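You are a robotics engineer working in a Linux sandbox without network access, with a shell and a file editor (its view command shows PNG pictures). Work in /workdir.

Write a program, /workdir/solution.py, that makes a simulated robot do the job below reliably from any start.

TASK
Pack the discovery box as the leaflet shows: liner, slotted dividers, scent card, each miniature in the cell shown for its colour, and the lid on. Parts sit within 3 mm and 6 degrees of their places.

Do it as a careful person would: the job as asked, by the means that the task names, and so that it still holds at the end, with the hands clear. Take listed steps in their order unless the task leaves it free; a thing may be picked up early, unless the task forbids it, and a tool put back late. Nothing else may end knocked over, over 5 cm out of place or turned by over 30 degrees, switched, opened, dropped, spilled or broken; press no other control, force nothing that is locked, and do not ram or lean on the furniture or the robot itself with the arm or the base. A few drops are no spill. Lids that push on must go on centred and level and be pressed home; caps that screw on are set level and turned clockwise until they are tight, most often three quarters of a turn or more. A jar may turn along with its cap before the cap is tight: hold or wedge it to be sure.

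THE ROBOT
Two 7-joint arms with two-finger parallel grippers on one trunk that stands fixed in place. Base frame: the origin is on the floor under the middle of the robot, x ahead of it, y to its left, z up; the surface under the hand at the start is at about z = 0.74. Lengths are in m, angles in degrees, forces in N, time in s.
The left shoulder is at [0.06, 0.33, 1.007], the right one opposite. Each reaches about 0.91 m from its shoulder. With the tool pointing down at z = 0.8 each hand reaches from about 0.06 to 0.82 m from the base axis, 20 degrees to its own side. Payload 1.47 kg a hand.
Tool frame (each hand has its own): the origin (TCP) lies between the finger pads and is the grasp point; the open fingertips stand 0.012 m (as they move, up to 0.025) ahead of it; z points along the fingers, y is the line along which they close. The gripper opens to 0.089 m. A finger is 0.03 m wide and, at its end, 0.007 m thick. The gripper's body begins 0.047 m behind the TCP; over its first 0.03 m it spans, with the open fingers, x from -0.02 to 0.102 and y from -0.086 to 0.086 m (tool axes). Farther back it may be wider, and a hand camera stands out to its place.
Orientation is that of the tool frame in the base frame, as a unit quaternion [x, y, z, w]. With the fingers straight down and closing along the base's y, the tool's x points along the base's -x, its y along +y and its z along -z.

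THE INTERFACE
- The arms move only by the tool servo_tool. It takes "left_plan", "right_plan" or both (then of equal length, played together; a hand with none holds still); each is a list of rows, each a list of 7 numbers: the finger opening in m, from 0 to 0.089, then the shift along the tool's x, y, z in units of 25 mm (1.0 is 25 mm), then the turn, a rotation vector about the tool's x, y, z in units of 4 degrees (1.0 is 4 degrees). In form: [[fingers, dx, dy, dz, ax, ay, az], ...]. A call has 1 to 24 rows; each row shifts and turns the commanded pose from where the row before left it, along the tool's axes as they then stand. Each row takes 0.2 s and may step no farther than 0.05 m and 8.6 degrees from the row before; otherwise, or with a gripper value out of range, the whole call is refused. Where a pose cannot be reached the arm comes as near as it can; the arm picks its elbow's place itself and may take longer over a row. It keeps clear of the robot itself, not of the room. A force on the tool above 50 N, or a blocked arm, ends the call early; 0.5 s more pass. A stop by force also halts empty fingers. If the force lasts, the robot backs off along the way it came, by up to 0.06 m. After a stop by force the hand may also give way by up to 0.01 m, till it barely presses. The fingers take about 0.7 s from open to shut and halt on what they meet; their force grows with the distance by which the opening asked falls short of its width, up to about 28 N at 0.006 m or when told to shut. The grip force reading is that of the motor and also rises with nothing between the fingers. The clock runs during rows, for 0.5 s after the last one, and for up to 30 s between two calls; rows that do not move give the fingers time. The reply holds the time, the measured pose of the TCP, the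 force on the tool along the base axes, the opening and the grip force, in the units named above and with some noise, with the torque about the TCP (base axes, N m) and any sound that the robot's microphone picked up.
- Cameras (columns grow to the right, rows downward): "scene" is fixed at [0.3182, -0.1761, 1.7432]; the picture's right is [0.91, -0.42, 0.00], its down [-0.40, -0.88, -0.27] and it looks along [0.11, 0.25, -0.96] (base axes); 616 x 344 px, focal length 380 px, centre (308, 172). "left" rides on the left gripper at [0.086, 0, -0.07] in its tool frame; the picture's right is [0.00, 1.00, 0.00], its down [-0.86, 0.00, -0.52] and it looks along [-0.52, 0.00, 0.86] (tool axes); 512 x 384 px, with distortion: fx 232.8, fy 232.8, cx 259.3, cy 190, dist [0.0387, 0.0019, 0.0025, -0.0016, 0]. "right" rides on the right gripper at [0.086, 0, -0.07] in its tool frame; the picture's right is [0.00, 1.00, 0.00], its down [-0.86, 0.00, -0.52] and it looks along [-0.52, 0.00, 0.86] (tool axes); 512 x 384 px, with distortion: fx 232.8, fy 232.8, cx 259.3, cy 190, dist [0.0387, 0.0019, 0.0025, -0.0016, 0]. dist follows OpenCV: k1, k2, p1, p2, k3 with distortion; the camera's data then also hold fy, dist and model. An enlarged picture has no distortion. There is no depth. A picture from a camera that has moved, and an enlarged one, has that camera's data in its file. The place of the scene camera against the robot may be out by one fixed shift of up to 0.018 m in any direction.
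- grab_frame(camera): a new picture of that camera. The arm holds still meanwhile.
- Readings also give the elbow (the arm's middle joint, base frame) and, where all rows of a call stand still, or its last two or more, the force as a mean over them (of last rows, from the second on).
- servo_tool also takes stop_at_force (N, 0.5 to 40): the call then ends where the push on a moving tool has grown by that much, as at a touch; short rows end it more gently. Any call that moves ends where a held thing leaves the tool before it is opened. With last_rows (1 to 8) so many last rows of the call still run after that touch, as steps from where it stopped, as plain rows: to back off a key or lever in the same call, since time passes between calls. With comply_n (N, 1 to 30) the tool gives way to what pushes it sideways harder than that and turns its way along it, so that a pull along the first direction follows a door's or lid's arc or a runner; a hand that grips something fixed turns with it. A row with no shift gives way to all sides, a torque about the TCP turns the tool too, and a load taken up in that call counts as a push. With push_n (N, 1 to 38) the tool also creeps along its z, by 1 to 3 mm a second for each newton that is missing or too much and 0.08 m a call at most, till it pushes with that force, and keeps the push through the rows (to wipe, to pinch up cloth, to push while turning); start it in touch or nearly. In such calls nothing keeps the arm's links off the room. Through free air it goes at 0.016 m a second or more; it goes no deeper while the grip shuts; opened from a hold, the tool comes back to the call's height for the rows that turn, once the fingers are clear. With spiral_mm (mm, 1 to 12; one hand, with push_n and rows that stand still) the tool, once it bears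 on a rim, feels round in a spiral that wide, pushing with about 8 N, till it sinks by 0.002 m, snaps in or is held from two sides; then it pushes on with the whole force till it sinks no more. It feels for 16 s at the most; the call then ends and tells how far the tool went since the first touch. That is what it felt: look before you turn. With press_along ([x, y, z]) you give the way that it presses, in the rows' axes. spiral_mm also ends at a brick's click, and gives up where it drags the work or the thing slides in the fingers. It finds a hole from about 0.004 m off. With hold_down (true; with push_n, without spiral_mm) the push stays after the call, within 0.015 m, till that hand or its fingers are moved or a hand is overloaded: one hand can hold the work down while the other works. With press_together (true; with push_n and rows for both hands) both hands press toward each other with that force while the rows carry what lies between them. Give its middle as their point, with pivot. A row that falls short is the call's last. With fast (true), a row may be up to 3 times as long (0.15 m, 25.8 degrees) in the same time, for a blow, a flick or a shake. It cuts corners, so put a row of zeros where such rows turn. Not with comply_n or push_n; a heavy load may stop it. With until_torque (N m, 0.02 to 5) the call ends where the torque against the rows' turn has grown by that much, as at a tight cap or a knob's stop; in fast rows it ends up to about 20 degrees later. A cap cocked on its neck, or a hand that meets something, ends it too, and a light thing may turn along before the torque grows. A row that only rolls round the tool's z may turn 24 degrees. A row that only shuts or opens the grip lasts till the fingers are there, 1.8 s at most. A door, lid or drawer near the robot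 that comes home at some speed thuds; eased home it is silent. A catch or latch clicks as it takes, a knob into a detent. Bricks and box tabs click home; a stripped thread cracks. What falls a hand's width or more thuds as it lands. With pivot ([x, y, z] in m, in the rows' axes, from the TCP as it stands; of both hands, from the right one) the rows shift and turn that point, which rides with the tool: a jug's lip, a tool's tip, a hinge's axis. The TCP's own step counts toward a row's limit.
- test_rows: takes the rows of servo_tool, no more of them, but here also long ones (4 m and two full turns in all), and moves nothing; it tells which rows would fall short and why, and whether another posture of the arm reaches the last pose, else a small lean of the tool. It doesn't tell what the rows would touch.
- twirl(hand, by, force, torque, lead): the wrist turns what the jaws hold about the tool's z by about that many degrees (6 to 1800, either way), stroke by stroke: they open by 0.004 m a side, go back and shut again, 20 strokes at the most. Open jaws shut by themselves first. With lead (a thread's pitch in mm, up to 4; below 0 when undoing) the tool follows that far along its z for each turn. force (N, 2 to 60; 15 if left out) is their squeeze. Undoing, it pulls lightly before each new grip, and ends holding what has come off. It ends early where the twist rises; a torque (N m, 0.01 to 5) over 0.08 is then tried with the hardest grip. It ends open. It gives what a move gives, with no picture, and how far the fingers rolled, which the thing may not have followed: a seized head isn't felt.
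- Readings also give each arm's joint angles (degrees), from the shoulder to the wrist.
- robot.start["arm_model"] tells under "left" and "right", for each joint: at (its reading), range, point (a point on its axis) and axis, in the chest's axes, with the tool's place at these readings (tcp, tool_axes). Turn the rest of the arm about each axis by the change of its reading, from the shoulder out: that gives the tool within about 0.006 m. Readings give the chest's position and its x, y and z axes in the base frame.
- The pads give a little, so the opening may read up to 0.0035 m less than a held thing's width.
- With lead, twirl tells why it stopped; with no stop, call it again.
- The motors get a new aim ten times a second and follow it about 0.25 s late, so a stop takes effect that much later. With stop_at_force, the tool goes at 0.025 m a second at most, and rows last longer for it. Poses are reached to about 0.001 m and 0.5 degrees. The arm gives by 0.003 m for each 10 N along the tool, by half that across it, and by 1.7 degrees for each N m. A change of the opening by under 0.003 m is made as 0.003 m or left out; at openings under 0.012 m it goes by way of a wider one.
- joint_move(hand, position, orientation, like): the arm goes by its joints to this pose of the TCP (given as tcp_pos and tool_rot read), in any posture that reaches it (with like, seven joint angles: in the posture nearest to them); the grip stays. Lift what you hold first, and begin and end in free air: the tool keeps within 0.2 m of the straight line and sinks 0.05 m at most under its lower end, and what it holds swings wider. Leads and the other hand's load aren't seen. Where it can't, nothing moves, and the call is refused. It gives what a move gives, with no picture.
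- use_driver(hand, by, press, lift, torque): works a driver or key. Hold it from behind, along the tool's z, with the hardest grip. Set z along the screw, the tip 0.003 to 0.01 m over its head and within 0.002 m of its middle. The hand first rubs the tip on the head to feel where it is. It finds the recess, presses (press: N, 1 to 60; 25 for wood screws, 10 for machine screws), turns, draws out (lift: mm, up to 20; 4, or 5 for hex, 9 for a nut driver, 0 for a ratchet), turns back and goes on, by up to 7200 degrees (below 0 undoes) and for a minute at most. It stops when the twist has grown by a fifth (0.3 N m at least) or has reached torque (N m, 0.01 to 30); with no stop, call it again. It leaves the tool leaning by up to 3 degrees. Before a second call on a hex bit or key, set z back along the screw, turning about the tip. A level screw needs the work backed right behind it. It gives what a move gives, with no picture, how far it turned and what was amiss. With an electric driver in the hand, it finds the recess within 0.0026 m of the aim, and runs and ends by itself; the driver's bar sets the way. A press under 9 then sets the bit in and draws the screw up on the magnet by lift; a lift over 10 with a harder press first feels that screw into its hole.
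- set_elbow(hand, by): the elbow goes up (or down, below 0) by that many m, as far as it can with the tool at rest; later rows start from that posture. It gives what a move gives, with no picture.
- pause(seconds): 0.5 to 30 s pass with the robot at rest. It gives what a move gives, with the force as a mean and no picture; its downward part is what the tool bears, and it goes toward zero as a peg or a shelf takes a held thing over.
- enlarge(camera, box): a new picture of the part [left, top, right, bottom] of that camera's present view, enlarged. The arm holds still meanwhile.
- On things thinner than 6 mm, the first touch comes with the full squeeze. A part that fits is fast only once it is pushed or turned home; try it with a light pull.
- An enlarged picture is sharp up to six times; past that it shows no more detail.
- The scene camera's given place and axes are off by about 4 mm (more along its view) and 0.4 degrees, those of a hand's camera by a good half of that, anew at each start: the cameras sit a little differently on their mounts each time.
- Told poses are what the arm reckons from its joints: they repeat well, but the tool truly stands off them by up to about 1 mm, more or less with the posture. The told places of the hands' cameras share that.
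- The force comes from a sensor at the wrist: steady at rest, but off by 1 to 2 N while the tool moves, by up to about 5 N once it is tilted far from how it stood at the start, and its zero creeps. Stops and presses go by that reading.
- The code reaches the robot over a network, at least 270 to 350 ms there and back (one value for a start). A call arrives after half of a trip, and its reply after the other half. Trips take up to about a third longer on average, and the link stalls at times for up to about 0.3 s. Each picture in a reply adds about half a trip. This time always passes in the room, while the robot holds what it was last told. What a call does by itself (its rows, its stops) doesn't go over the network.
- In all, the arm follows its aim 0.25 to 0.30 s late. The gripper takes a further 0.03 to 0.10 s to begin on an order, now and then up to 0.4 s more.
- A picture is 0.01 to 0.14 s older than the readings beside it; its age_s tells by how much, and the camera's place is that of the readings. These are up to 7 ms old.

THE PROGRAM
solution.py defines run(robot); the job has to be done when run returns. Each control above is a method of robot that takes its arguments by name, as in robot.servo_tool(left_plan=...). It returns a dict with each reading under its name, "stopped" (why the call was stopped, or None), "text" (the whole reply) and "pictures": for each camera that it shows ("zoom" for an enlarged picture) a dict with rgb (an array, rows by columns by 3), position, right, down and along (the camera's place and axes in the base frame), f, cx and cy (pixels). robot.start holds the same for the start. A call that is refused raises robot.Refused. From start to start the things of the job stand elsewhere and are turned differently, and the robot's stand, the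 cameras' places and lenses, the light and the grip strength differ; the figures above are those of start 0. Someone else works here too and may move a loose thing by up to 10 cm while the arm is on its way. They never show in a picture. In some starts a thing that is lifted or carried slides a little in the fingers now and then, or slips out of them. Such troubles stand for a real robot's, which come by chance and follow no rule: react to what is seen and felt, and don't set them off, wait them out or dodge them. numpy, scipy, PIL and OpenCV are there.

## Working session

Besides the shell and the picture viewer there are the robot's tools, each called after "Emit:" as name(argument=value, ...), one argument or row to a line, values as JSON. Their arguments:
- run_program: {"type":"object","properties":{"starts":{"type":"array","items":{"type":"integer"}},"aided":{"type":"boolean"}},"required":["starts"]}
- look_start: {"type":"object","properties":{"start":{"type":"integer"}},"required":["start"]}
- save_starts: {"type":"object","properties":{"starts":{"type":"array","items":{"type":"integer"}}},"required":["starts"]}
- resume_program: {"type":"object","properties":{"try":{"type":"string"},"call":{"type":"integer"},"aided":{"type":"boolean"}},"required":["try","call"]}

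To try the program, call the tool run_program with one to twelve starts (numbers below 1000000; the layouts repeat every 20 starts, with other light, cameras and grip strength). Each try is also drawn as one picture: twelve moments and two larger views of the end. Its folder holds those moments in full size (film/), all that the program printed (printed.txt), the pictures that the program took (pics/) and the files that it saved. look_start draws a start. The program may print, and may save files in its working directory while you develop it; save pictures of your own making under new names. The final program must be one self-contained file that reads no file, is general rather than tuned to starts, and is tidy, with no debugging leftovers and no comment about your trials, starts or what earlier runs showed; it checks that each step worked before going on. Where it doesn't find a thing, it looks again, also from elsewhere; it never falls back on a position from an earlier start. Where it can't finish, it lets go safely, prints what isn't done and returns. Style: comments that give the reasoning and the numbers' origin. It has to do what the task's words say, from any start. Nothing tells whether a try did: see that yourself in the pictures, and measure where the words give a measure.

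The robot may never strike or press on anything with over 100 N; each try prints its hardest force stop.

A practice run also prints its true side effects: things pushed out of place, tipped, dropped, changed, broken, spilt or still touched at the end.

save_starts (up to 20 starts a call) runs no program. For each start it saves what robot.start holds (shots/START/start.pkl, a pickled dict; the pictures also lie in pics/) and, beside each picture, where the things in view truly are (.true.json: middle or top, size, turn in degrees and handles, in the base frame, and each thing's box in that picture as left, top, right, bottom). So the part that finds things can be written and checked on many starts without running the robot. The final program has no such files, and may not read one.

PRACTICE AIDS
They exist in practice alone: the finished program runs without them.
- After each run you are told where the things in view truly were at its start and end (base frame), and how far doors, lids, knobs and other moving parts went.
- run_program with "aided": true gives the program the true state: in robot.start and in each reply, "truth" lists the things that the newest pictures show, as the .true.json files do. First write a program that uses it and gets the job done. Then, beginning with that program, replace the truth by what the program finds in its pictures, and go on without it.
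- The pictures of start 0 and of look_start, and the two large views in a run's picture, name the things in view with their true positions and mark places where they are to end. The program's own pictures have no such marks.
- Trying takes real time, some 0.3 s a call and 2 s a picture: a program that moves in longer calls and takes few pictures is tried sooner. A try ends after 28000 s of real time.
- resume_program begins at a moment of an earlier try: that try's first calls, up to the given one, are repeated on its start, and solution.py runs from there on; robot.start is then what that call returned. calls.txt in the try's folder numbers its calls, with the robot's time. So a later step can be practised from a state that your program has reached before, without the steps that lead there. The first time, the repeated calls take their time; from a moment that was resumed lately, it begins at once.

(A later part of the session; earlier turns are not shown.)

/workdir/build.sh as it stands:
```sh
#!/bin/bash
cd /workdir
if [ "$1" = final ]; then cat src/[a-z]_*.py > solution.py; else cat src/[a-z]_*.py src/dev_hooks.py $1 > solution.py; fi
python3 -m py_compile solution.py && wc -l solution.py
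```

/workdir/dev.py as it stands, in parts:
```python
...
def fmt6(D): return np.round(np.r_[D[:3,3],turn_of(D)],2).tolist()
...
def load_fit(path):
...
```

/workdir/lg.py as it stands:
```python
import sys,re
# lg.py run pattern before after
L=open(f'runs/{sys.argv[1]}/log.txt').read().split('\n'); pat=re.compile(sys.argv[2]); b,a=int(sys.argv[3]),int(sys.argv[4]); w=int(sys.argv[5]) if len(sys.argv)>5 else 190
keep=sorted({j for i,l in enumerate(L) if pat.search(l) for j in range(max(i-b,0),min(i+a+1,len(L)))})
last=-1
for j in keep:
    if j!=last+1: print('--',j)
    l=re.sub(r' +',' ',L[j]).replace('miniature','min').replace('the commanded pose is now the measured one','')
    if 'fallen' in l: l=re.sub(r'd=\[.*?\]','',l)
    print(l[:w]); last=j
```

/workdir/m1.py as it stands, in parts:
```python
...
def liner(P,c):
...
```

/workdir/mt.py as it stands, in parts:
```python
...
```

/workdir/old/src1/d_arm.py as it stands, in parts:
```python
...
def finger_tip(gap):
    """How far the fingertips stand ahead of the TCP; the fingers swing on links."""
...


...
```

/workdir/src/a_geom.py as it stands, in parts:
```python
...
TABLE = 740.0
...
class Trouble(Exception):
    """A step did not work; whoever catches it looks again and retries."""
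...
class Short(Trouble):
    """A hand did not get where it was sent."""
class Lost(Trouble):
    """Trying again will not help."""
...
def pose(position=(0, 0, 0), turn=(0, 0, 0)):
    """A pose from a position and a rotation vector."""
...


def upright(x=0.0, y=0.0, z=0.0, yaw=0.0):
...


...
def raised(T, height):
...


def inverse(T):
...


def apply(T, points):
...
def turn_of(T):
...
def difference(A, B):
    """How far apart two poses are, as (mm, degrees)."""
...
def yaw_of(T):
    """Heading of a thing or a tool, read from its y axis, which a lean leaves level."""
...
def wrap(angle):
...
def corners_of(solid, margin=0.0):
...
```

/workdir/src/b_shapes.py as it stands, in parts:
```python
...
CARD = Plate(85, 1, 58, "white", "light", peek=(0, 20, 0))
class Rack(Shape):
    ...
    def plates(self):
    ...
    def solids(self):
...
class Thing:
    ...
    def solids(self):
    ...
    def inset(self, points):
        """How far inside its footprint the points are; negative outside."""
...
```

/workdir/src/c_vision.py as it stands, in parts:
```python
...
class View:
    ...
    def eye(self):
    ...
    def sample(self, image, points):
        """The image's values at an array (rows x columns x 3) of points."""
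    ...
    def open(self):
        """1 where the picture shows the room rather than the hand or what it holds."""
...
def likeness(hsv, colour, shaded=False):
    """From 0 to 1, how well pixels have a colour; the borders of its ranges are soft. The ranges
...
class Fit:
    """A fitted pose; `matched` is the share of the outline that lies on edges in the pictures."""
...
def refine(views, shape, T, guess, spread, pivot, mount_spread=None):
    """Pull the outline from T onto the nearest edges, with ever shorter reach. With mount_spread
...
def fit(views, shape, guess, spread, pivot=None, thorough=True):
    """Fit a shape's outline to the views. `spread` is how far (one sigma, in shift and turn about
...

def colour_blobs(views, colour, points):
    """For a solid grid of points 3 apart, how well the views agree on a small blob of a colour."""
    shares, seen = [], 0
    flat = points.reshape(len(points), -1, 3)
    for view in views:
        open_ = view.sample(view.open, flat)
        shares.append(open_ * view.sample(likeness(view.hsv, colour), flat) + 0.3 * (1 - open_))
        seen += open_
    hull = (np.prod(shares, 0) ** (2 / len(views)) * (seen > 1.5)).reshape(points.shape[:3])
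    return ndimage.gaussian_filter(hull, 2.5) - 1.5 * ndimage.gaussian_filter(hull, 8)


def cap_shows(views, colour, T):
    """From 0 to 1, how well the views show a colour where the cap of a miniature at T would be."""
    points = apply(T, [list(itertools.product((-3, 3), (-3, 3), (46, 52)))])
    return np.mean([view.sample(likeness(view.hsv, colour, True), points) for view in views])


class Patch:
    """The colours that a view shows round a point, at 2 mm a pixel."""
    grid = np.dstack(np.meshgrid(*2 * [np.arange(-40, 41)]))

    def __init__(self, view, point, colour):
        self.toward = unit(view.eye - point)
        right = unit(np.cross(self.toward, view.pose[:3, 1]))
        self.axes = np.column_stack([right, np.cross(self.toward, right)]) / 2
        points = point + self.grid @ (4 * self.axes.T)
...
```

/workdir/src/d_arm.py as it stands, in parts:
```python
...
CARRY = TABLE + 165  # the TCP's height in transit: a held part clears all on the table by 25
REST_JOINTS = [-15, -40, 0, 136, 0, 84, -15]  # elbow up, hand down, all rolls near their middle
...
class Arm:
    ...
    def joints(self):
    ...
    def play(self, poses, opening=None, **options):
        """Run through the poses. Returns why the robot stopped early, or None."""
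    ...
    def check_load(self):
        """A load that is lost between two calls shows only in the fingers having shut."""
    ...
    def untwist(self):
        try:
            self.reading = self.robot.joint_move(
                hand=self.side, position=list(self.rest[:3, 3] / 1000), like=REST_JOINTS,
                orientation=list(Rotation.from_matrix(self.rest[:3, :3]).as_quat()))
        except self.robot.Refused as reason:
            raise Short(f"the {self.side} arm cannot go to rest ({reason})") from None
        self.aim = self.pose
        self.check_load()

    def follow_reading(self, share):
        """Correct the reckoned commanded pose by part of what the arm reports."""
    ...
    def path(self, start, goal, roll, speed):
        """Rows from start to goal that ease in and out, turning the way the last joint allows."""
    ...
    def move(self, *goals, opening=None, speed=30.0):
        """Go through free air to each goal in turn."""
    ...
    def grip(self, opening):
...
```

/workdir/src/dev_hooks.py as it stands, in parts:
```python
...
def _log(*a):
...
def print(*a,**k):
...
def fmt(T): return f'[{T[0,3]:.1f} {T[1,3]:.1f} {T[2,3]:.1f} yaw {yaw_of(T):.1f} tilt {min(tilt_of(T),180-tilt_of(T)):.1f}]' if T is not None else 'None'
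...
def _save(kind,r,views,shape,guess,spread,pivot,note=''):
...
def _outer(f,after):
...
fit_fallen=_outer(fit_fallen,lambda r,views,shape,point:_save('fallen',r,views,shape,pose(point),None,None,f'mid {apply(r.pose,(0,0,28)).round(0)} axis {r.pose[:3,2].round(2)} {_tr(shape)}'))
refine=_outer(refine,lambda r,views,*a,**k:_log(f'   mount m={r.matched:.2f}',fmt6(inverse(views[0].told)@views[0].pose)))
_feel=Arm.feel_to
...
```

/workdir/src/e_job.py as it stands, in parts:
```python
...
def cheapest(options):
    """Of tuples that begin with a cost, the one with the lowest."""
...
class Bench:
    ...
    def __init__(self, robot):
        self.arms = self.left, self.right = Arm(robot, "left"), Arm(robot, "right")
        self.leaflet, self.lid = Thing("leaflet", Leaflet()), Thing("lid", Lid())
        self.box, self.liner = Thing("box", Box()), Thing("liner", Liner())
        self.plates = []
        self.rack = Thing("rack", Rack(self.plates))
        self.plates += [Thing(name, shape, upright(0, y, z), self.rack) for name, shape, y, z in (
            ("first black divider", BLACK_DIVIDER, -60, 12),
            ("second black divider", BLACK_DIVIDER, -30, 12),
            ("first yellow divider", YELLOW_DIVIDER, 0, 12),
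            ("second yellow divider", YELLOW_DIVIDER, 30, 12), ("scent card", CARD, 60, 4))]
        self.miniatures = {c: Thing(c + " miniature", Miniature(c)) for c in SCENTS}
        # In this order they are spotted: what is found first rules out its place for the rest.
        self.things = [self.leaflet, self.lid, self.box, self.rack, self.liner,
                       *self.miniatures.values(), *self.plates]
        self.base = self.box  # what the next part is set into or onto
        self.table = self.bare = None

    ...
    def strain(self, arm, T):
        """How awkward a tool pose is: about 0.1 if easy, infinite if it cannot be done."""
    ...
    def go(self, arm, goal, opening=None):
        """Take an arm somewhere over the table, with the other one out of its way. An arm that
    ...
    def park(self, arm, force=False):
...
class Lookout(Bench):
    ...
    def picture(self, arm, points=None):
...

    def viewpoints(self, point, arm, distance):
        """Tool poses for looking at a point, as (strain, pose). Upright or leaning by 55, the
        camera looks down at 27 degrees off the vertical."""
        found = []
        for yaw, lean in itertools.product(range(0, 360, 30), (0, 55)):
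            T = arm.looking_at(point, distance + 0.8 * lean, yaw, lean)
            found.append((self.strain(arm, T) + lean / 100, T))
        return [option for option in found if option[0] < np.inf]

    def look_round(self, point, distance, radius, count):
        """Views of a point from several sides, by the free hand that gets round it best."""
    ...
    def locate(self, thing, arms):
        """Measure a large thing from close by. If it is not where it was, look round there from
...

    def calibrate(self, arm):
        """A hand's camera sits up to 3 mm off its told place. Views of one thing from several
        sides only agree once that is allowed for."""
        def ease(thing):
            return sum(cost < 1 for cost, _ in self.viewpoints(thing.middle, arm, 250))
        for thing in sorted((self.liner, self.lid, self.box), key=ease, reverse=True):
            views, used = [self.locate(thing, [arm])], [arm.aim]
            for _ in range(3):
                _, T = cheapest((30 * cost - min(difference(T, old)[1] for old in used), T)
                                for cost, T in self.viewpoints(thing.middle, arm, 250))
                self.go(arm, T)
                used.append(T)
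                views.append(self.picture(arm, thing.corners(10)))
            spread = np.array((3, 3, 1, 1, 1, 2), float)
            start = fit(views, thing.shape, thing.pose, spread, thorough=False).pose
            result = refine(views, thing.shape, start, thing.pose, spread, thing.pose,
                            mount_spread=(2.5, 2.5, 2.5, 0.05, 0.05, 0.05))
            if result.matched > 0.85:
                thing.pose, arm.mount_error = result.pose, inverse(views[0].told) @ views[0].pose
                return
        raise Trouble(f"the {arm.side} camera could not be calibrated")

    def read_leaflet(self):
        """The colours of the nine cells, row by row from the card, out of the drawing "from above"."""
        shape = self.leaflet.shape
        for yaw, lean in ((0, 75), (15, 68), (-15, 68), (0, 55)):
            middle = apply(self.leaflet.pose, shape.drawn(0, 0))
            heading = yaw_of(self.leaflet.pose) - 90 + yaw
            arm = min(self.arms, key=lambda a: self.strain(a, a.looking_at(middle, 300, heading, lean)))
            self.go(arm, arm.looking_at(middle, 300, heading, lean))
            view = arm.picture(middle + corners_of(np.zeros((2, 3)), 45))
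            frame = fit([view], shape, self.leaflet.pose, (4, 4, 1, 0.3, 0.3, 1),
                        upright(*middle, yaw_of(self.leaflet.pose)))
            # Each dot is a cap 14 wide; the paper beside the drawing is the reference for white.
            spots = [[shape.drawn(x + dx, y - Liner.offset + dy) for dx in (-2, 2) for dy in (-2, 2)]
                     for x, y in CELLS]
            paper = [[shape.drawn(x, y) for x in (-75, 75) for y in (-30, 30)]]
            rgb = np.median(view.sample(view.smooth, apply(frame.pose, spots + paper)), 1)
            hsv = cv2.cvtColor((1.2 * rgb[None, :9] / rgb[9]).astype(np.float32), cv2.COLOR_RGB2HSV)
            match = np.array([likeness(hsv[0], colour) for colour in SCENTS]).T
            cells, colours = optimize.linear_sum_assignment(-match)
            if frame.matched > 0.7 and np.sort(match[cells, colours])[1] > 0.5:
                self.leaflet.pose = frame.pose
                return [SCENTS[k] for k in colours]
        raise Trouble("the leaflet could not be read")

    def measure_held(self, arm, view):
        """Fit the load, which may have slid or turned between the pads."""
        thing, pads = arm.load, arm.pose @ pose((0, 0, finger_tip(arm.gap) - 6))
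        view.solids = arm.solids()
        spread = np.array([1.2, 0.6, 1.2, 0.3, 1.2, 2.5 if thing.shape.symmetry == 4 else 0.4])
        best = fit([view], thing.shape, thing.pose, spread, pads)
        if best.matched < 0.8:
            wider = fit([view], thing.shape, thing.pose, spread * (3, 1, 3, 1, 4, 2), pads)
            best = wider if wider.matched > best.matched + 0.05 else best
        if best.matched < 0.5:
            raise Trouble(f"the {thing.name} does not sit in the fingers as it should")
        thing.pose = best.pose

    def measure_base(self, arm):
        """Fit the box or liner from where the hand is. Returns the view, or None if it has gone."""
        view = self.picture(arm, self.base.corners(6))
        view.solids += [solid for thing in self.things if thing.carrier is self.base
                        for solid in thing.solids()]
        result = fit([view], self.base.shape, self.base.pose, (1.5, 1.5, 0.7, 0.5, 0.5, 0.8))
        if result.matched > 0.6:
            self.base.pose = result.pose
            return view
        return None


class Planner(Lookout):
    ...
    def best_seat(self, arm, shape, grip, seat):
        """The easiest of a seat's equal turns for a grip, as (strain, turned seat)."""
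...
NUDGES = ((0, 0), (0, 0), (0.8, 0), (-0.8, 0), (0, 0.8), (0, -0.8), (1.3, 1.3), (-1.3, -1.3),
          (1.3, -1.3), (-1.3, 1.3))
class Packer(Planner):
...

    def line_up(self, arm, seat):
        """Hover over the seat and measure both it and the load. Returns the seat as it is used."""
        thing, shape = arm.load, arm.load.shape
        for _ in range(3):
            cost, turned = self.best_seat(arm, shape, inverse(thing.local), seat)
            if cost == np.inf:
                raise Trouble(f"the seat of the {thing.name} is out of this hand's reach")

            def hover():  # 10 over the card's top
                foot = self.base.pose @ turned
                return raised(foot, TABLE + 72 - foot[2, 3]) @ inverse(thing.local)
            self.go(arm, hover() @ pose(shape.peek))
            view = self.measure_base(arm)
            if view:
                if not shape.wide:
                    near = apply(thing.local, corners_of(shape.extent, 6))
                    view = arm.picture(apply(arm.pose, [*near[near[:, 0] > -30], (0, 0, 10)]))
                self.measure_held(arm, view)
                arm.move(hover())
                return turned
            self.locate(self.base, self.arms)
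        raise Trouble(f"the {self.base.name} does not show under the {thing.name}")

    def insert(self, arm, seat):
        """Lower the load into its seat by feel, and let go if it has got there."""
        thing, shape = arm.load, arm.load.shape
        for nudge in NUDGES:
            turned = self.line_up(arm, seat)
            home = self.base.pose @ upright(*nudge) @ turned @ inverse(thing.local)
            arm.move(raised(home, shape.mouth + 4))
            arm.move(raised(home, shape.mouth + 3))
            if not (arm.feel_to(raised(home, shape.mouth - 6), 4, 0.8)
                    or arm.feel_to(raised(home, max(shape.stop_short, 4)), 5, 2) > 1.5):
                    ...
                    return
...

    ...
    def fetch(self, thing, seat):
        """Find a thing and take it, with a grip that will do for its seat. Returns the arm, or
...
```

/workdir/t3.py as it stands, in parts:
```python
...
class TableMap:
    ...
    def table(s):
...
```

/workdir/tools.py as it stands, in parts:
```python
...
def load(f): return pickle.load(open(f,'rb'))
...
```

```bash
cd /workdir; sed -n '126,175p' runs/016_start210/log.txt | sed 's/  */ /g' | grep -v "^ spot" | cut -c1-135 | head -42; python3 mt.py v/a.png 3 runs/016_start210/fits/0{24,29,30,34}_Plate.jpg runs/016_start210/fits/031_Liner.jpg runs/016_start210/fits/033_Liner.jpg
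```

```text
 feel l 845>836 short=0.0 err=[-0.2, -0.3, 0.9] dF=[-0.3, 0.1, -0.2] gap=2.0 c175
 feel l 836>806 short=27.8 err=[0.3, -0.4, 27.8] dF=[0.2, -0.2, 0.9] gap=2.0 c176
 feel l 834>846 short=0.0 err=[0.0, 0.2, 0.3] dF=[-0.2, 0.2, -0.9] gap=2.0 c177
line_up left c177 j=[37, 41, 8, 78, -2, 66, 40] [509.7 -104.8 846.5 yaw 175.5 tilt 5.5]
 fit035 Liner m=0.98 n=190 [510.5 -88.7 751.3 yaw -4.7 tilt 0.1] d=[0.14, -0.47, -0.08, -0.01, -0.0, -0.01] 
 fit036 Plate m=0.74 n=100 [509.3 -104.7 811.4 yaw -4.7 tilt 0.7] d=[-0.09, 0.03, -0.04, -0.02, 0.06, -0.01] 
 fit037 Plate m=0.79 n=112 [517.9 -105.4 811.4 yaw -4.7 tilt 8.5] d=[4.19, 0.0, 0.28, -0.04, 7.83, -0.07] 
 feel l 845>836 short=0.0 err=[-0.0, 0.5, -0.7] dF=[-0.4, 0.0, 0.7] gap=2.0 c184
 feel l 836>806 short=27.6 err=[0.7, -0.2, 27.6] dF=[0.1, -0.1, 0.8] gap=2.0 c185
 feel l 834>846 short=0.0 err=[0.0, 0.7, 0.4] dF=[0.2, 0.4, -1.3] gap=2.0 c186
line_up left c186 j=[37, 40, 8, 79, -2, 65, 40] [508.7 -104.4 846.5 yaw 175.4 tilt 5.1]
 fit038 Liner m=0.98 n=192 [510.1 -88.4 751.3 yaw -4.9 tilt 0.1] d=[-0.46, 0.23, 0.0, -0.01, -0.0, -0.16] 
 fit039 Plate m=0.77 n=100 [508.9 -104.5 812.1 yaw -4.4 tilt 0.6] d=[0.13, -0.06, 0.07, -0.01, -0.09, -0.01] 
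 fit040 Plate m=0.96 n=98 [507.3 -104.2 814.7 yaw -4.5 tilt 5.9] d=[-4.6, -0.25, -1.76, -0.07, 5.17, 0.15] 
 feel l 842>833 short=0.0 err=[-0.2, -0.1, 0.3] dF=[-0.1, 0.1, 0.1] gap=2.0 c193
 feel l 833>803 short=25.0 err=[0.2, -0.8, 25.0] dF=[0.5, 0.3, 0.8] gap=2.0 c194
 feel l 828>843 short=0.0 err=[-0.6, 0.7, -0.0] dF=[-0.4, -0.4, -1.3] gap=2.0 c195
line_up left c195 j=[36, 46, 9, 70, 0, 73, 38] [513.8 -104.7 843.3 yaw 175.5 tilt 10.5]
 fit041 Liner m=0.98 n=190 [510.3 -88.4 751.3 yaw -5.0 tilt 0.0] d=[0.28, 0.04, -0.02, -0.03, 0.01, -0.11] 
 fit042 Plate m=0.79 n=97 [508.0 -103.6 811.6 yaw -4.9 tilt 0.4] d=[-0.22, 0.09, 0.0, -0.14, -0.07, 0.05] 
 fit043 Plate m=0.94 n=97 [506.5 -103.4 811.0 yaw -5.0 tilt 2.6] d=[-0.05, 0.06, 0.68, -0.1, -3.06, 0.15] 
 feel l 843>834 short=0.0 err=[-0.4, -0.1, 0.4] dF=[0.1, -0.1, 0.6] gap=2.0 c202
 feel l 834>804 short=29.3 err=[-0.4, -0.2, 29.3] dF=[-0.5, 0.4, 0.3] gap=2.0 c203
 feel l 833>844 short=0.0 err=[0.2, 0.4, 0.1] dF=[0.4, -0.5, -0.9] gap=2.0 c204
line_up left c204 j=[37, 44, 8, 74, -1, 69, 39] [513.3 -105.9 844.2 yaw 175.4 tilt 7.6]
 fit044 Liner m=0.98 n=190 [511.5 -88.8 751.3 yaw -4.9 tilt 0.1] d=[1.21, -0.3, -0.0, 0.03, 0.01, 0.08] 
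 fit045 Plate m=0.93 n=97 [509.3 -104.2 810.9 yaw -5.1 tilt 0.1] d=[0.07, -0.16, 0.11, -0.06, -0.26, -0.06] 
 feel l 843>834 short=0.0 err=[0.5, -0.1, 0.5] dF=[0.0, -0.3, 0.3] gap=2.0 c211
 feel l 834>804 short=25.9 err=[0.4, -0.4, 25.9] dF=[-0.3, 0.1, -0.2] gap=2.0 c212
 feel l 830>844 short=0.0 err=[0.0, 0.6, 0.3] dF=[0.3, 0.2, -0.8] gap=2.0 c213
line_up left c213 j=[37, 44, 8, 73, -2, 69, 39] [516.4 -104.5 844.6 yaw 175.4 tilt 7.4]
 fit046 Liner m=0.25 n=198 [515.0 -92.6 750.2 yaw -5.4 tilt 0.1] d=[3.84, -3.51, -1.07, -0.1, 0.14, -0.43] 
locate liner c215
 fit047 Liner m=0.65 n=202 [515.8 -87.6 754.8 yaw -94.9 tilt 2.3] d=[-1.55, 4.17, 3.51, -2.37, -0.1, 0.09] 
>> The liner is not where it was; looking for it.
overview c220
 SOUND c227 heard: thud, thud
 fit048 Liner m=0.58 n=214 [514.4 -97.1 755.5 yaw -94.9 tilt 4.2] d=[7.96, 3.62, 4.25, -4.23, 0.46, 0.05] 
>> The liner is not where it was; looking for it.
overview c230
 fit049 Liner m=0.58 n=226 [516.7 -85.1 749.2 yaw 85.2 tilt 0.3] d=[4.17, -4.8, -2.1, 0.1, -0.26, 0.18] 
>> The liner is not where it was; looking for it.
```

View /workdir/v/a.png

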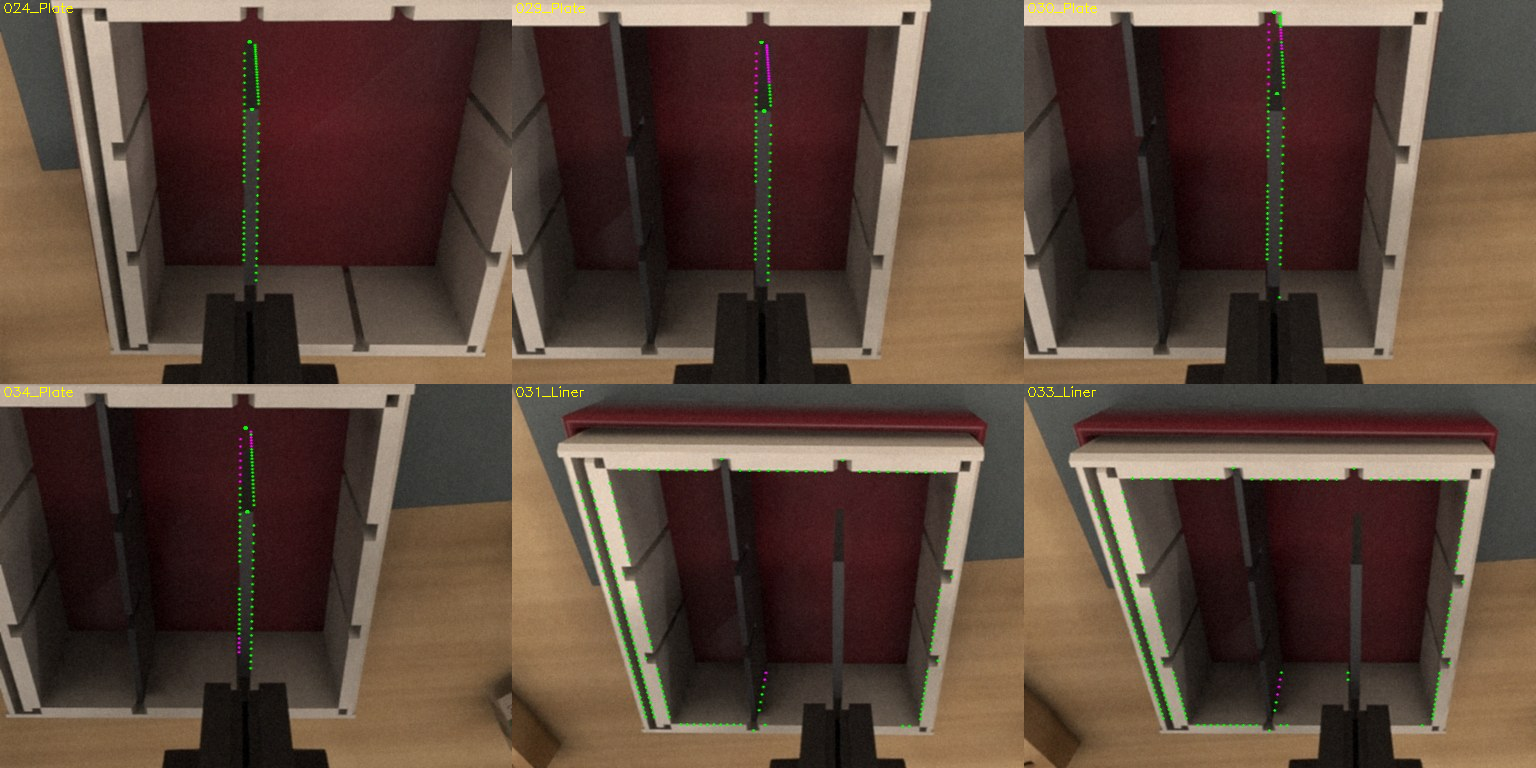

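```bash
cd /workdir; python3 lg.py 016_start204 'slipped' 9 4 200; ls runs/016_start204/film runs/016_start204/pics | tail -32 | tr '\n' ' '; python3 - <<'E'
import cv2,glob
im=cv2.imread('runs/016_start204/film.png'); cv2.imwrite('v/a.png',im[590:])
E
```

```text
-- 97
 spot Rack 1.22 [456.2 248.8 740.0 yaw -77.5 tilt 0.0]
 fit027 Rack m=1.00 n=281 [455.7 251.0 742.1 yaw -77.5 tilt 0.1] d=[-2.17, -0.01, 1.11, 0.01, 0.14, -0.03] 
 fit028 Plate m=1.00 n=92 [455.5 250.9 754.1 yaw -77.4 tilt 0.6] d=[-0.01, -0.14, -0.05, -0.61, -0.02, 0.09] 
 plan left span 2 tool [456.0 250.9 804.5 yaw 102.6 tilt 0.6] effort 0.1 place None 0s
pick left first yellow divider c132 j=[57, -4, -46, 131, -4, 52, 14] [482.9 250.4 905.5 yaw 179.9 tilt 0.4]
 feel l 835>805 short=0.0 err=[-0.1, 0.2, 0.6] dF=[0.3, 0.6, 0.4] gap=10.9 c134
 feel l 805>825 short=0.0 err=[-0.0, -0.2, 0.4] dF=[0.3, 0.5, -0.2] gap=2.0 c136
line_up left c136 j=[70, 3, -59, 141, 4, 38, -69] [456.0 250.7 824.9 yaw 102.9 tilt 0.4]
 STOP c137 stopped in row 14 (left hand): the held thing left the tool;  [0.5566, 0.0371, 0.901] [0.3304, -0.4009, 1.0589] 0.0 0.0887
>> Trouble: the first yellow divider slipped out of the fingers.
locate rack c137
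 spot Rack 0.84 [485.7 255.0 740.0 yaw -77.5 tilt 0.0]
 fit029 Rack m=0.68 n=281 [456.0 250.6 742.7 yaw -77.3 tilt 0.4] d=[0.37, 0.21, 0.58, -0.35, -0.3, 0.17] 
 fit030 Plate m=0.04 n=92 [456.7 248.5 754.7 yaw -77.2 tilt 0.4] d=[2.3, 0.09, 0.0, 0.01, -0.0, 0.1] 
087_zoom.json 087_zoom.png 090_zoom.json 090_zoom.png 092_zoom.json 092_zoom.png 094_zoom.json 094_zoom.png 104_zoom.json 104_zoom.png 112_zoom.json 112_zoom.png 124_zoom.json 124_zoom.png 131_zoom.json 131_zoom.png 132_zoom.json 132_zoom.png 140_zoom.json 140_zoom.png 145_zoom.json 145_zoom.png 152_zoom.json 152_zoom.png 153_zoom.json 153_zoom.png 160_zoom.json 160_zoom.png 165_zoom.json 165_zoom.png 173_zoom.json 173_zoom.png 
```

View /workdir/v/a.png

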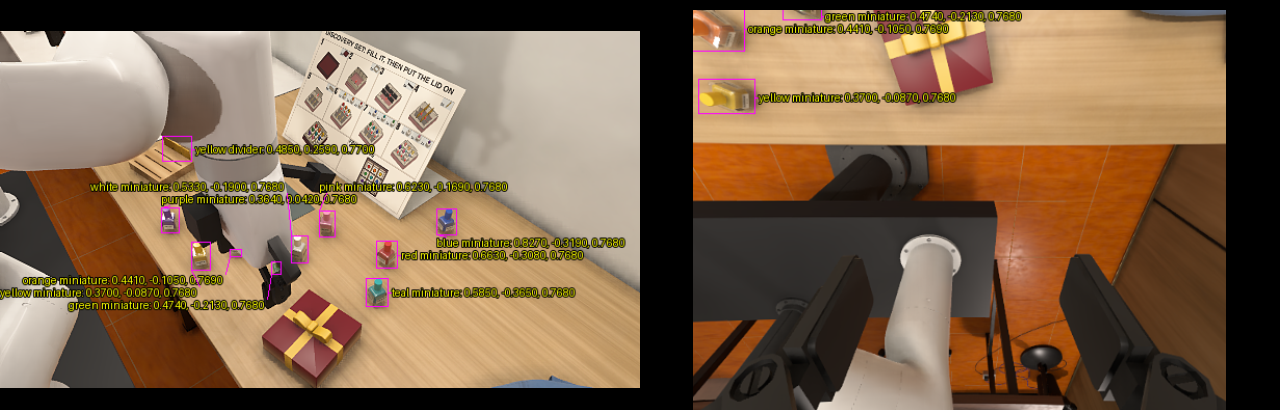

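```bash
cd /workdir; python3 lg.py 016_start208 'cannot go to rest' 5 1 150 | head -16; sed -n '/^check_lid/,$p' runs/016_start208/log.txt | cut -c1-140 | head -4; grep -h -A1 "^check_lid" runs/016*/log.txt | grep fit | cut -c1-130; for r in 203 207 208 209 211; do sed -n '/^check_cells/,/^pack/p' runs/016_start$r/log.txt | grep " cap " | awk '{printf "%s %s  ",$2,$3}'; echo; done
```

```text
-- 32
 fit007 Box m=0.49 n=231 [613.6 32.6 746.2 yaw 144.4 tilt 0.3] d=[-0.19, -5.45, -0.03, 1.12, -0.69, 0.26] 
 mount m=0.56 [-0.42, 0.71, 0.41, -0.01, 0.01, 0.0]
locate lid c53
 spot Lid 0.92 [424.5 -319.5 740.0 yaw 40.0 tilt 0.0]
 fit008 Lid m=0.85 n=275 [425.8 -313.8 745.5 yaw 130.8 tilt 0.4] d=[3.47, -4.67, 4.45, -0.34, -0.21, 0.8] 
>> Trouble: the left arm cannot go to rest (it found no way there; nothing moved).
calibrate left c58 j=[-93, 46, 123, 116, 142, -93, -142] [330.3 400.4 1061.0 yaw 179.7 tilt 0.0]
locate liner c58
>> Trouble: the left arm cannot go to rest (it found no way there; nothing moved).
calibrate left c60 j=[-104, 35, 122, 115, 151, -86, -155] [329.6 399.9 1059.7 yaw 179.7 tilt 0.2]
check_lid  c479
   fit104 Lid m=0.78 n=267 [614.0 33.8 773.5 yaw 143.1 tilt 0.7] d=[-2.73, -3.19, 0.89, -0.06, 0.34, -0.06] 
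>> Trouble: the lid does not show in its place.
check_lid  c484
   fit082 Lid m=0.98 n=256 [574.4 -39.3 772.4 yaw 138.3 tilt 0.3] d=[-0.95, -0.34, -0.8, -0.03, 0.19, 0.18] 
   fit082 Lid m=0.96 n=258 [415.3 72.2 772.1 yaw 68.1 tilt 1.0] d=[1.05, 0.52, -0.54, -0.1, 0.26, -0.03] 
   fit104 Lid m=0.78 n=267 [614.0 33.8 773.5 yaw 143.1 tilt 0.7] d=[-2.73, -3.19, 0.89, -0.06, 0.34, -0.06] 
   fit105 Lid m=0.78 n=267 [613.9 33.7 773.4 yaw 143.1 tilt 0.7] d=[-2.67, -3.1, 0.79, -0.02, 0.37, -0.11] 
   fit106 Lid m=0.78 n=267 [614.0 33.7 773.5 yaw 143.1 tilt 0.7] d=[-2.69, -3.14, 0.86, -0.05, 0.35, -0.07] 
   fit077 Lid m=0.99 n=258 [664.3 4.9 773.1 yaw -26.6 tilt 0.2] d=[-0.9, 1.31, -1.6, 0.12, 0.1, 0.0] 
   fit086 Lid m=0.92 n=256 [386.0 -77.8 772.5 yaw -104.0 tilt 0.5] d=[-1.29, 0.61, 1.13, 0.23, -0.28, -0.03] 
red 0.93  orange 0.97  yellow 0.38  
red 0.40  
red 0.76  orange 0.72  yellow 0.98  green 1.00  teal 0.63  blue 0.93  purple 1.00  pink 0.95  white 0.86  
red 0.99  orange 0.99  yellow 0.67  green 0.93  teal 1.00  blue 0.99  purple 0.75  pink 0.96  white 0.84  
red 0.65  orange 0.73  yellow 1.00  green 0.82  teal 0.91  blue 1.00  purple 0.92  pink 0.87  white 0.91  
```

```bash
cd /workdir; python3 - <<'E'
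def sub(f,a,b,n=1):
    s=open(f).read(); assert s.count(a)>=1,(f,a); open(f,'w').write(s.replace(a,b,n))
c='src/c_vision.py'
sub(c,'''def colour_blobs(''','''def fit_mount(views, shape, guess):
    """Fit a thing that stands on the table or the mat, together with the offset of the camera
    that took the views. Each view alone puts the thing off by that offset, turned as the camera
    was; least squares on this give the start from which all edges are fitted at once."""
    alone = [fit([view], shape, guess, (3, 3, 3, 1, 1, 1.5)) for view in views]
    good = [(view, result.pose) for view, result in zip(views, alone) if result.matched > 0.7]
    if len(good) < 3:
        return Fit(guess)
    # Unknowns: the thing's place and the offset. Weights are 1 / sigma: 0.7 for a view, 3 for the
    # offset and 1.5 for the height.
    rows = [np.hstack([np.eye(3), -view.pose[:3, :3]]) / 0.7 for view, _ in good]
    rows += [np.eye(6)[3:] / 3, np.eye(6)[2:3] / 1.5]
    values = [T[:3, 3] / 0.7 for _, T in good] + [np.zeros(3), [(TABLE + 1) / 1.5]]
    solution = np.linalg.lstsq(np.vstack(rows), np.concatenate(values), rcond=None)[0]
    for view in views:
        view.pose = view.pose @ pose(solution[3:])
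    start = upright(*solution[:3], yaw_of(guess) + np.median([wrap(yaw_of(T) - yaw_of(guess)) for _, T in good]))
    return refine(views, shape, start, start, np.array((3, 3, 1, 1, 1, 2.0)), start,
                  mount_spread=(3, 3, 3, 0.05, 0.05, 0.05))


def colour_blobs(''')
E
cat > t22.py <<'E'
from dev import *
def one(f):
    if os.path.getsize(f)<150000: return
    d=load_fit(f)
    if len(d['views'])!=4: return
    for v in d['views']: v.pose=v.told.copy()
    vs=d['views']; g=d['guess']
    r=fit_mount(vs,d['shape'],g)
    up=[int(round(np.degrees(np.arcsin(-v.told[2,1])))) for v in vs]
    return f"{f[5:8]}{f.split('/')[1][-3:]} {type(d['shape']).__name__[:3]} m={r.matched:.2f} z={r.pose[2,3]:.1f} {np.round(fmt6(inverse(vs[0].told)@vs[0].pose)[:3],1).tolist()} {''.join('+' if u>0 else '-' for u in up)}"
import multiprocessing as mp
fs=sorted(f for f in glob.glob('runs/01[46]*/fits/0[01]*.pkl') if any(k in f for k in('Lid','Box','Liner')))
rs=[r for r in mp.Pool(2).map(one,fs) if r]
for i in range(0,len(rs),2): print(' | '.join(r.ljust(52) for r in rs[i:i+2]))
E
python3 t22.py
```

```text
014140 Lid m=0.92 z=741.5 [1.0, -2.0, -0.3] ---+     | 014140 Lin m=0.93 z=739.7 [-1.9, 0.2, 0.0] ---+     
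014141 Lid m=0.97 z=740.7 [2.3, -2.1, -3.8] ---+     | 014141 Box m=0.95 z=742.6 [2.2, -2.0, -3.0] --+-    
014141 Lin m=1.00 z=739.9 [2.0, -1.8, -2.6] ++++     | 014141 Lin m=1.00 z=740.7 [2.8, -0.9, 4.9] ---+     
014141 Box m=0.88 z=743.3 [2.9, -0.9, 3.6] ---+      | 014141 Lid m=0.99 z=740.6 [3.2, -1.1, 4.4] --+-     
014142 Lid m=0.99 z=741.2 [-4.4, -0.6, 3.6] --+-     | 014142 Box m=0.82 z=742.1 [-3.8, -0.9, 4.3] ++++    
014142 Lin m=0.99 z=741.5 [-4.4, -1.3, 2.2] ++++     | 014142 Lin m=1.00 z=741.2 [-0.7, -1.2, -1.0] ----   
014152 Lid m=0.96 z=740.7 [2.2, -1.4, -4.9] ---+     | 014152 Lin m=1.00 z=741.2 [2.0, -1.7, -3.9] --+-    
014152 Lin m=1.00 z=741.6 [-1.4, 0.4, -2.4] ---+     | 016203 Box m=0.81 z=744.0 [0.0, -1.2, -4.9] ---+    
016203 Lid m=0.97 z=740.0 [0.2, -2.0, -1.5] ---+     | 016203 Lin m=1.00 z=740.8 [-2.2, 0.6, -0.5] ----    
016204 Box m=0.89 z=742.3 [-1.5, -1.2, 2.4] --+-     | 016204 Lin m=0.93 z=741.5 [-0.2, 3.9, -1.8] ---+    
016204 Box m=0.96 z=742.5 [-0.5, 3.5, -0.8] ---+     | 016204 Lid m=0.99 z=741.0 [0.6, 3.1, -1.3] ++++     
016205 Box m=0.91 z=743.7 [-0.8, -0.6, 3.1] --+-     | 016205 Lin m=1.00 z=741.7 [-1.4, -1.2, -1.8] ---+   
016205 Box m=0.95 z=742.7 [-1.3, -1.3, -1.7] ---+    | 016205 Lin m=1.00 z=741.2 [-1.6, -1.5, -1.4] ---+   
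016205 Box m=0.95 z=742.4 [-1.4, -1.4, -1.6] ---+    | 016205 Lid m=0.99 z=740.3 [-1.5, -1.6, -2.1] +---   
016205 Lin m=1.00 z=741.0 [-1.7, -1.6, -1.3] ---+    | 016205 Box m=0.93 z=742.5 [-1.4, -1.6, -2.0] ---+   
016207 Lid m=0.95 z=740.6 [0.6, -0.3, -0.8] ----     | 016207 Lin m=1.00 z=740.8 [0.6, -0.5, 3.2] ---+     
016208 Box m=0.92 z=742.5 [0.2, 0.2, -1.2] --+-      | 016208 Lin m=1.00 z=739.6 [-1.7, 0.8, 5.2] ---+     
016208 Box m=0.91 z=742.4 [-1.5, 1.3, 5.6] ----      | 016208 Lin m=1.00 z=740.3 [-1.6, 1.0, 4.8] ---+     
016208 Box m=0.92 z=742.4 [-1.7, 1.2, 5.5] ----      | 016208 Lid m=0.90 z=742.2 [-2.2, 0.6, 3.2] ++++     
016209 Lid m=0.98 z=741.2 [-1.2, 0.6, 0.9] ----      | 016209 Lin m=1.00 z=740.5 [1.0, 0.4, 0.7] ---+      
016210 Lid m=0.98 z=740.8 [0.7, -0.1, 5.4] ---+      | 016210 Box m=0.94 z=742.7 [0.8, 0.2, 6.2] ----      
016210 Lid m=0.99 z=740.7 [0.8, -0.1, 5.5] ---+      | 016210 Box m=0.93 z=742.7 [0.7, 0.1, 5.9] ----      
016210 Lin m=1.00 z=742.1 [-1.5, -0.1, 3.7] ----     | 016211 Lin m=0.97 z=740.7 [-0.1, 1.4, 0.8] --+-     
016211 Lin m=1.00 z=740.1 [-1.3, 0.9, -2.8] ----    
```

```bash
cd /workdir; python3 - <<'E'
def sub(f,a,b,n=1):
    s=open(f).read(); assert s.count(a)>=1,(f,a); open(f,'w').write(s.replace(a,b,n))
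def between(f,a,z,b):
    s=open(f).read(); i=s.index(a); j=s.index(z,i) if z else len(s); open(f,'w').write(s[:i]+b+s[j:])
d='src/d_arm.py'; e='src/e_job.py'; c='src/c_vision.py'; b='src/b_shapes.py'
between(c,'    # Unknowns: the thing','    solution =','''    # The unknowns are the thing's place and the offset. Each equation is divided by its sigma.
    rows = [np.hstack([np.eye(3), -view.pose[:3, :3]]) for view, _ in good]
    rows += [np.eye(6)[3:] / 3.5, np.eye(6)[2:3] / 0.7]
    values = [T[:3, 3] for _, T in good] + [np.zeros(3), [(TABLE + 1) / 0.7]]
''')
sub(c,'''    start = upright(*solution[:3], yaw_of(guess) + np.median([wrap(yaw_of(T) - yaw_of(guess)) for _, T in good]))
    return refine(views, shape, start, start, np.array((3, 3, 1, 1, 1, 2.0)), start,
                  mount_spread=(3, 3, 3, 0.05, 0.05, 0.05))''','''    start = upright(*solution[:3], yaw_of(good[0][1]))
    return refine(views, shape, start, start, np.array((3, 3, 0.7, 1, 1, 2)), start,
                  mount_spread=(3, 3, 3.5, 0.05, 0.05, 0.05))''')
between(c,'def cap_shows(','class Patch','''def cap_shows(views, colour, T):
    """From 0 to 1, how well the two best views show a colour where the cap of a miniature at T
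    would be; glare or the card may spoil a third."""
    points = apply(T, [list(itertools.product((-3, 3), (-3, 3), (48, 54)))])
    shares = [view.sample(likeness(view.hsv, colour, True), points).mean() for view in views]
    return sum(sorted(shares)[-2:]) / 2


''')
sub(e,'def viewpoints(self, point, arm, distance):','def viewpoints(self, point, arm, distance, leans=(0, 55)):')
sub(e,'itertools.product(range(0, 360, 30), (0, 55)):','itertools.product(range(0, 360, 30), leans):')
between(e,'    def calibrate(self','    def read_leaflet(','''    def calibrate(self, arm):
        """A hand's camera sits up to 6 mm off its told place. Views of one thing from several
        sides, upright and leaning, only agree once that is allowed for."""
        def ease(thing):  # the box's rounded, glossy rim is the hardest to measure
            return (sum(cost < 1 for cost, _ in self.viewpoints(thing.middle, arm, 250))
                    - 8 * (thing is self.box))
        for thing in sorted((self.liner, self.lid, self.box), key=ease, reverse=True):
            views, used = [self.locate(thing, [arm])], [arm.aim]
            for lean in (0, 0, 55, 55):
                cost, *view = cheapest((60 * cost - min(difference(T, old)[1] for old in used), T)
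                                       for cost, T in self.viewpoints(thing.middle, arm, 250, [lean]))
                if cost < 30:
                    self.go(arm, *view)
                    used += view
                    views.append(self.picture(arm, thing.corners(12)))
            result = fit_mount(views, thing.shape, thing.pose)
            if result.matched > 0.87:
                thing.pose, arm.mount_error = result.pose, inverse(views[0].told) @ views[0].pose
                return
        raise Trouble(f"the {arm.side} camera could not be calibrated")

''')
between(e,'    def measure_held(self','    def measure_base(','''    def view_of_load(self, arm):
        """A picture of as much of the load as the fingers leave to be seen."""
        corners = apply(arm.load.local, corners_of(arm.load.shape.extent, 6))
        return arm.picture(apply(arm.pose, [*corners[corners[:, 0] > -30], (0, 0, 10)]))

    def measure_held(self, arm, view, doubtful):
        """Fit the load, which may have slid or turned between the pads. Where it does not stand
        out from what lies behind it, a second picture with another background settles it."""
        thing, view.solids = arm.load, arm.solids()
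        spread = np.array([1.2, 0.6, 1.2, 0.3, 1.2, 2.5 if thing.shape.symmetry == 4 else 0.4])
        pads = pose((0, 0, finger_tip(arm.gap) - 6))
        best = fit([view], thing.shape, thing.pose, spread, arm.pose @ pads)
        if best.matched < 0.88 or doubtful:
            mount = inverse(arm.pose) @ view.pose
            arm.move(min((upright(x, y, 10) @ arm.aim for x in (-85, 85) for y in (-85, 85)),
                         key=lambda T: self.strain(arm, T)))
            view.pose, view.solids = arm.pose @ mount, arm.solids()
            views = [view, self.view_of_load(arm)]
            best, wider = (fit(views, thing.shape, thing.pose, spread * scale, arm.pose @ pads)
                           for scale in (1, (3, 1, 3, 1, 4, 2)))
            best = wider if wider.matched > best.matched + 0.07 else best
        if best.matched < 0.55:
            raise Trouble(f"the {thing.name} does not sit in the fingers as it should")
        thing.pose = best.pose

''')
between(e,'    def line_up(self','    def insert(self','''    def line_up(self, arm, seat, doubtful):
        """Hover over the seat and measure both it and the load. Returns the seat as it is used."""
        thing, shape = arm.load, arm.load.shape
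        for _ in range(3):
            cost, turned = self.best_seat(arm, shape, inverse(thing.local), seat)
            if cost == np.inf:
                raise Trouble(f"the seat of the {thing.name} is out of this hand's reach")

            def hover():  # 10 over the card's top
                foot = self.base.pose @ turned
                return raised(foot, TABLE + 72 - foot[2, 3]) @ inverse(thing.local)
            self.go(arm, hover() @ pose(shape.peek))
            view = self.measure_base(arm)
            if view:
                self.measure_held(arm, view if shape.wide else self.view_of_load(arm), doubtful)
                arm.move(hover())
                return turned
            self.locate(self.base, self.arms)
        raise Trouble(f"the {self.base.name} does not show under the {thing.name}")

''')
sub(e,'''        for nudge in NUDGES:
            turned = self.line_up(arm, seat)
''','''        for attempt, nudge in enumerate(NUDGES):
            turned = self.line_up(arm, seat, doubtful=attempt > 0)
''')
sub(d,'''        try:
            self.reading = self.robot.joint_move(
                hand=self.side, position=list(self.rest[:3, 3] / 1000), like=REST_JOINTS,
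                orientation=list(Rotation.from_matrix(self.rest[:3, :3]).as_quat()))
        except self.robot.Refused as reason:
            raise Short(f"the {self.side} arm cannot go to rest ({reason})") from None
        self.aim = self.pose
        self.check_load()
''','''        """Go to the rest posture by the joints. If there is no way from here, there may be one
        next time."""
        with contextlib.suppress(self.robot.Refused):
            self.reading = self.robot.joint_move(
                hand=self.side, position=list(self.rest[:3, 3] / 1000), like=REST_JOINTS,
                orientation=list(Rotation.from_matrix(self.rest[:3, :3]).as_quat()))
            self.aim = self.pose
            self.check_load()
''')
sub('src/dev_hooks.py','''refine=_outer(refine,lambda r,views,*a,**k:_log(f'   mount m={r.matched:.2f}',fmt6(inverse(views[0].told)@views[0].pose)))''','''fit_mount=_outer(fit_mount,lambda r,views,shape,guess:_save('fit',r,views,shape,guess,None,None,f'mount {len(views)} {fmt6(inverse(views[0].told)@views[0].pose)[:3]}'))''')
E
cat > drop2.py <<'E'


# ======================= practice: drop plates and take pictures of them
def _drop(self,arm,seat,rng,frac=None):
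    th=arm.load
    cost,turned=self.best_seat(arm,th.shape,inverse(th.local),seat)
    foot=self.base.pose@turned; goal=raised(foot,TABLE+72-foot[2,3])@inverse(th.local)
    for o in self.arms:
        if o is not arm: self.park(o)
    poses=[]; start=arm.aim; roll=arm.joints[6]
    for g in [raised(T,max(CARRY-T[2,3],0)) for T in (arm.aim,goal)]+[goal]:
        more,roll=arm.path(start,g,roll,30); poses+=more; start=g
    k=int(rng.integers(1,len(poses))); k0=k; n=len(poses)
    w=arm.gap; arm.load=None
    try:
        if k>20: arm.play(poses[:k-20]); poses=poses[k-20:]; k=20
        rows=[]; before=arm.aim
        for i,T in enumerate(poses[:k+3]):
            st=inverse(before)@T; rows.append([float(v) for v in (0 if i<k else (w+14)/1000,*st[:3,3]/25,*turn_of(st)/4)]); before=T
        arm.reading=arm.robot.servo_tool(**{arm.side+'_plan':rows}); arm.aim=arm.pose; arm.grip(w+14); arm.move(raised(arm.aim,20)); arm.grip(0)
    finally: arm.load=th
    _log(f'DROP {th.name} at {fmt(arm.pose)} k={k0}/{n}')
    arm.check_load()
_D={}
def _dump(vs): return [dict(rgb=cv2.imencode('.jpg',v.rgb,[1,97,cv2.IMWRITE_JPEG_SAMPLING_FACTOR,cv2.IMWRITE_JPEG_SAMPLING_FACTOR_444])[1],focal=v.focal,centre=v.centre,told=v.told,pose=v.pose,solids=v.solids,wood=v.wood) for v in vs]
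_pack=Packer.pack
def pack(self,thing,seat):
    if isinstance(thing.shape,Miniature): raise Lost('practice over')
    if thing not in self.plates: return _pack(self,thing,seat)
    rng=_D.setdefault('rng',np.random.default_rng(int(abs(self.box.pose[0,3])*1000)))
    if rng.random()<0.3 or _D.get('blocked') and 0: return _pack(self,thing,seat)
    arm=self.fetch(thing,seat)
    try: _drop(self,arm,seat,rng)
    except Dropped: pass
    last=thing.pose; thing.local=None
    point=np.r_[last[:2,3],TABLE+20]
    wide=self.look_round(point,320,300,3)
    nm='scent card' if thing.shape is CARD else thing.name.split(' ',1)[1]
    known=[t.middle for t in self.plates if t.known]+_D.setdefault('lying',[])
    c=[t for t in _TRUTH[0] if t['name']==nm and all(np.linalg.norm(1000*np.array(t['centre'])-k)>6 for k in known)]
    _log('TRUE',c)
    if not c: return
    mid=1000*np.array(c[0]['centre']); _D['lying'].append(mid)
    close=self.look_round(mid+rng.normal(0,8,3),210,85,3)
    pickle.dump(dict(name=thing.name,last=last,truth=c[0],wide=_dump(wide),close=_dump(close),table=(self.table.pose,self.table.shape.extent),bare=self.bare,things={t.name:(t.pose,getattr(t.carrier,'name',None)) for t in self.things if t.known}),open(f'plate{self.plates.index(thing)}.pkl','wb'))
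    if self.liner.inset(mid)>-15: raise Lost('practice over')
Packer.pack=pack
E
./build.sh drop2.py
```

```text
1990 solution.py
```

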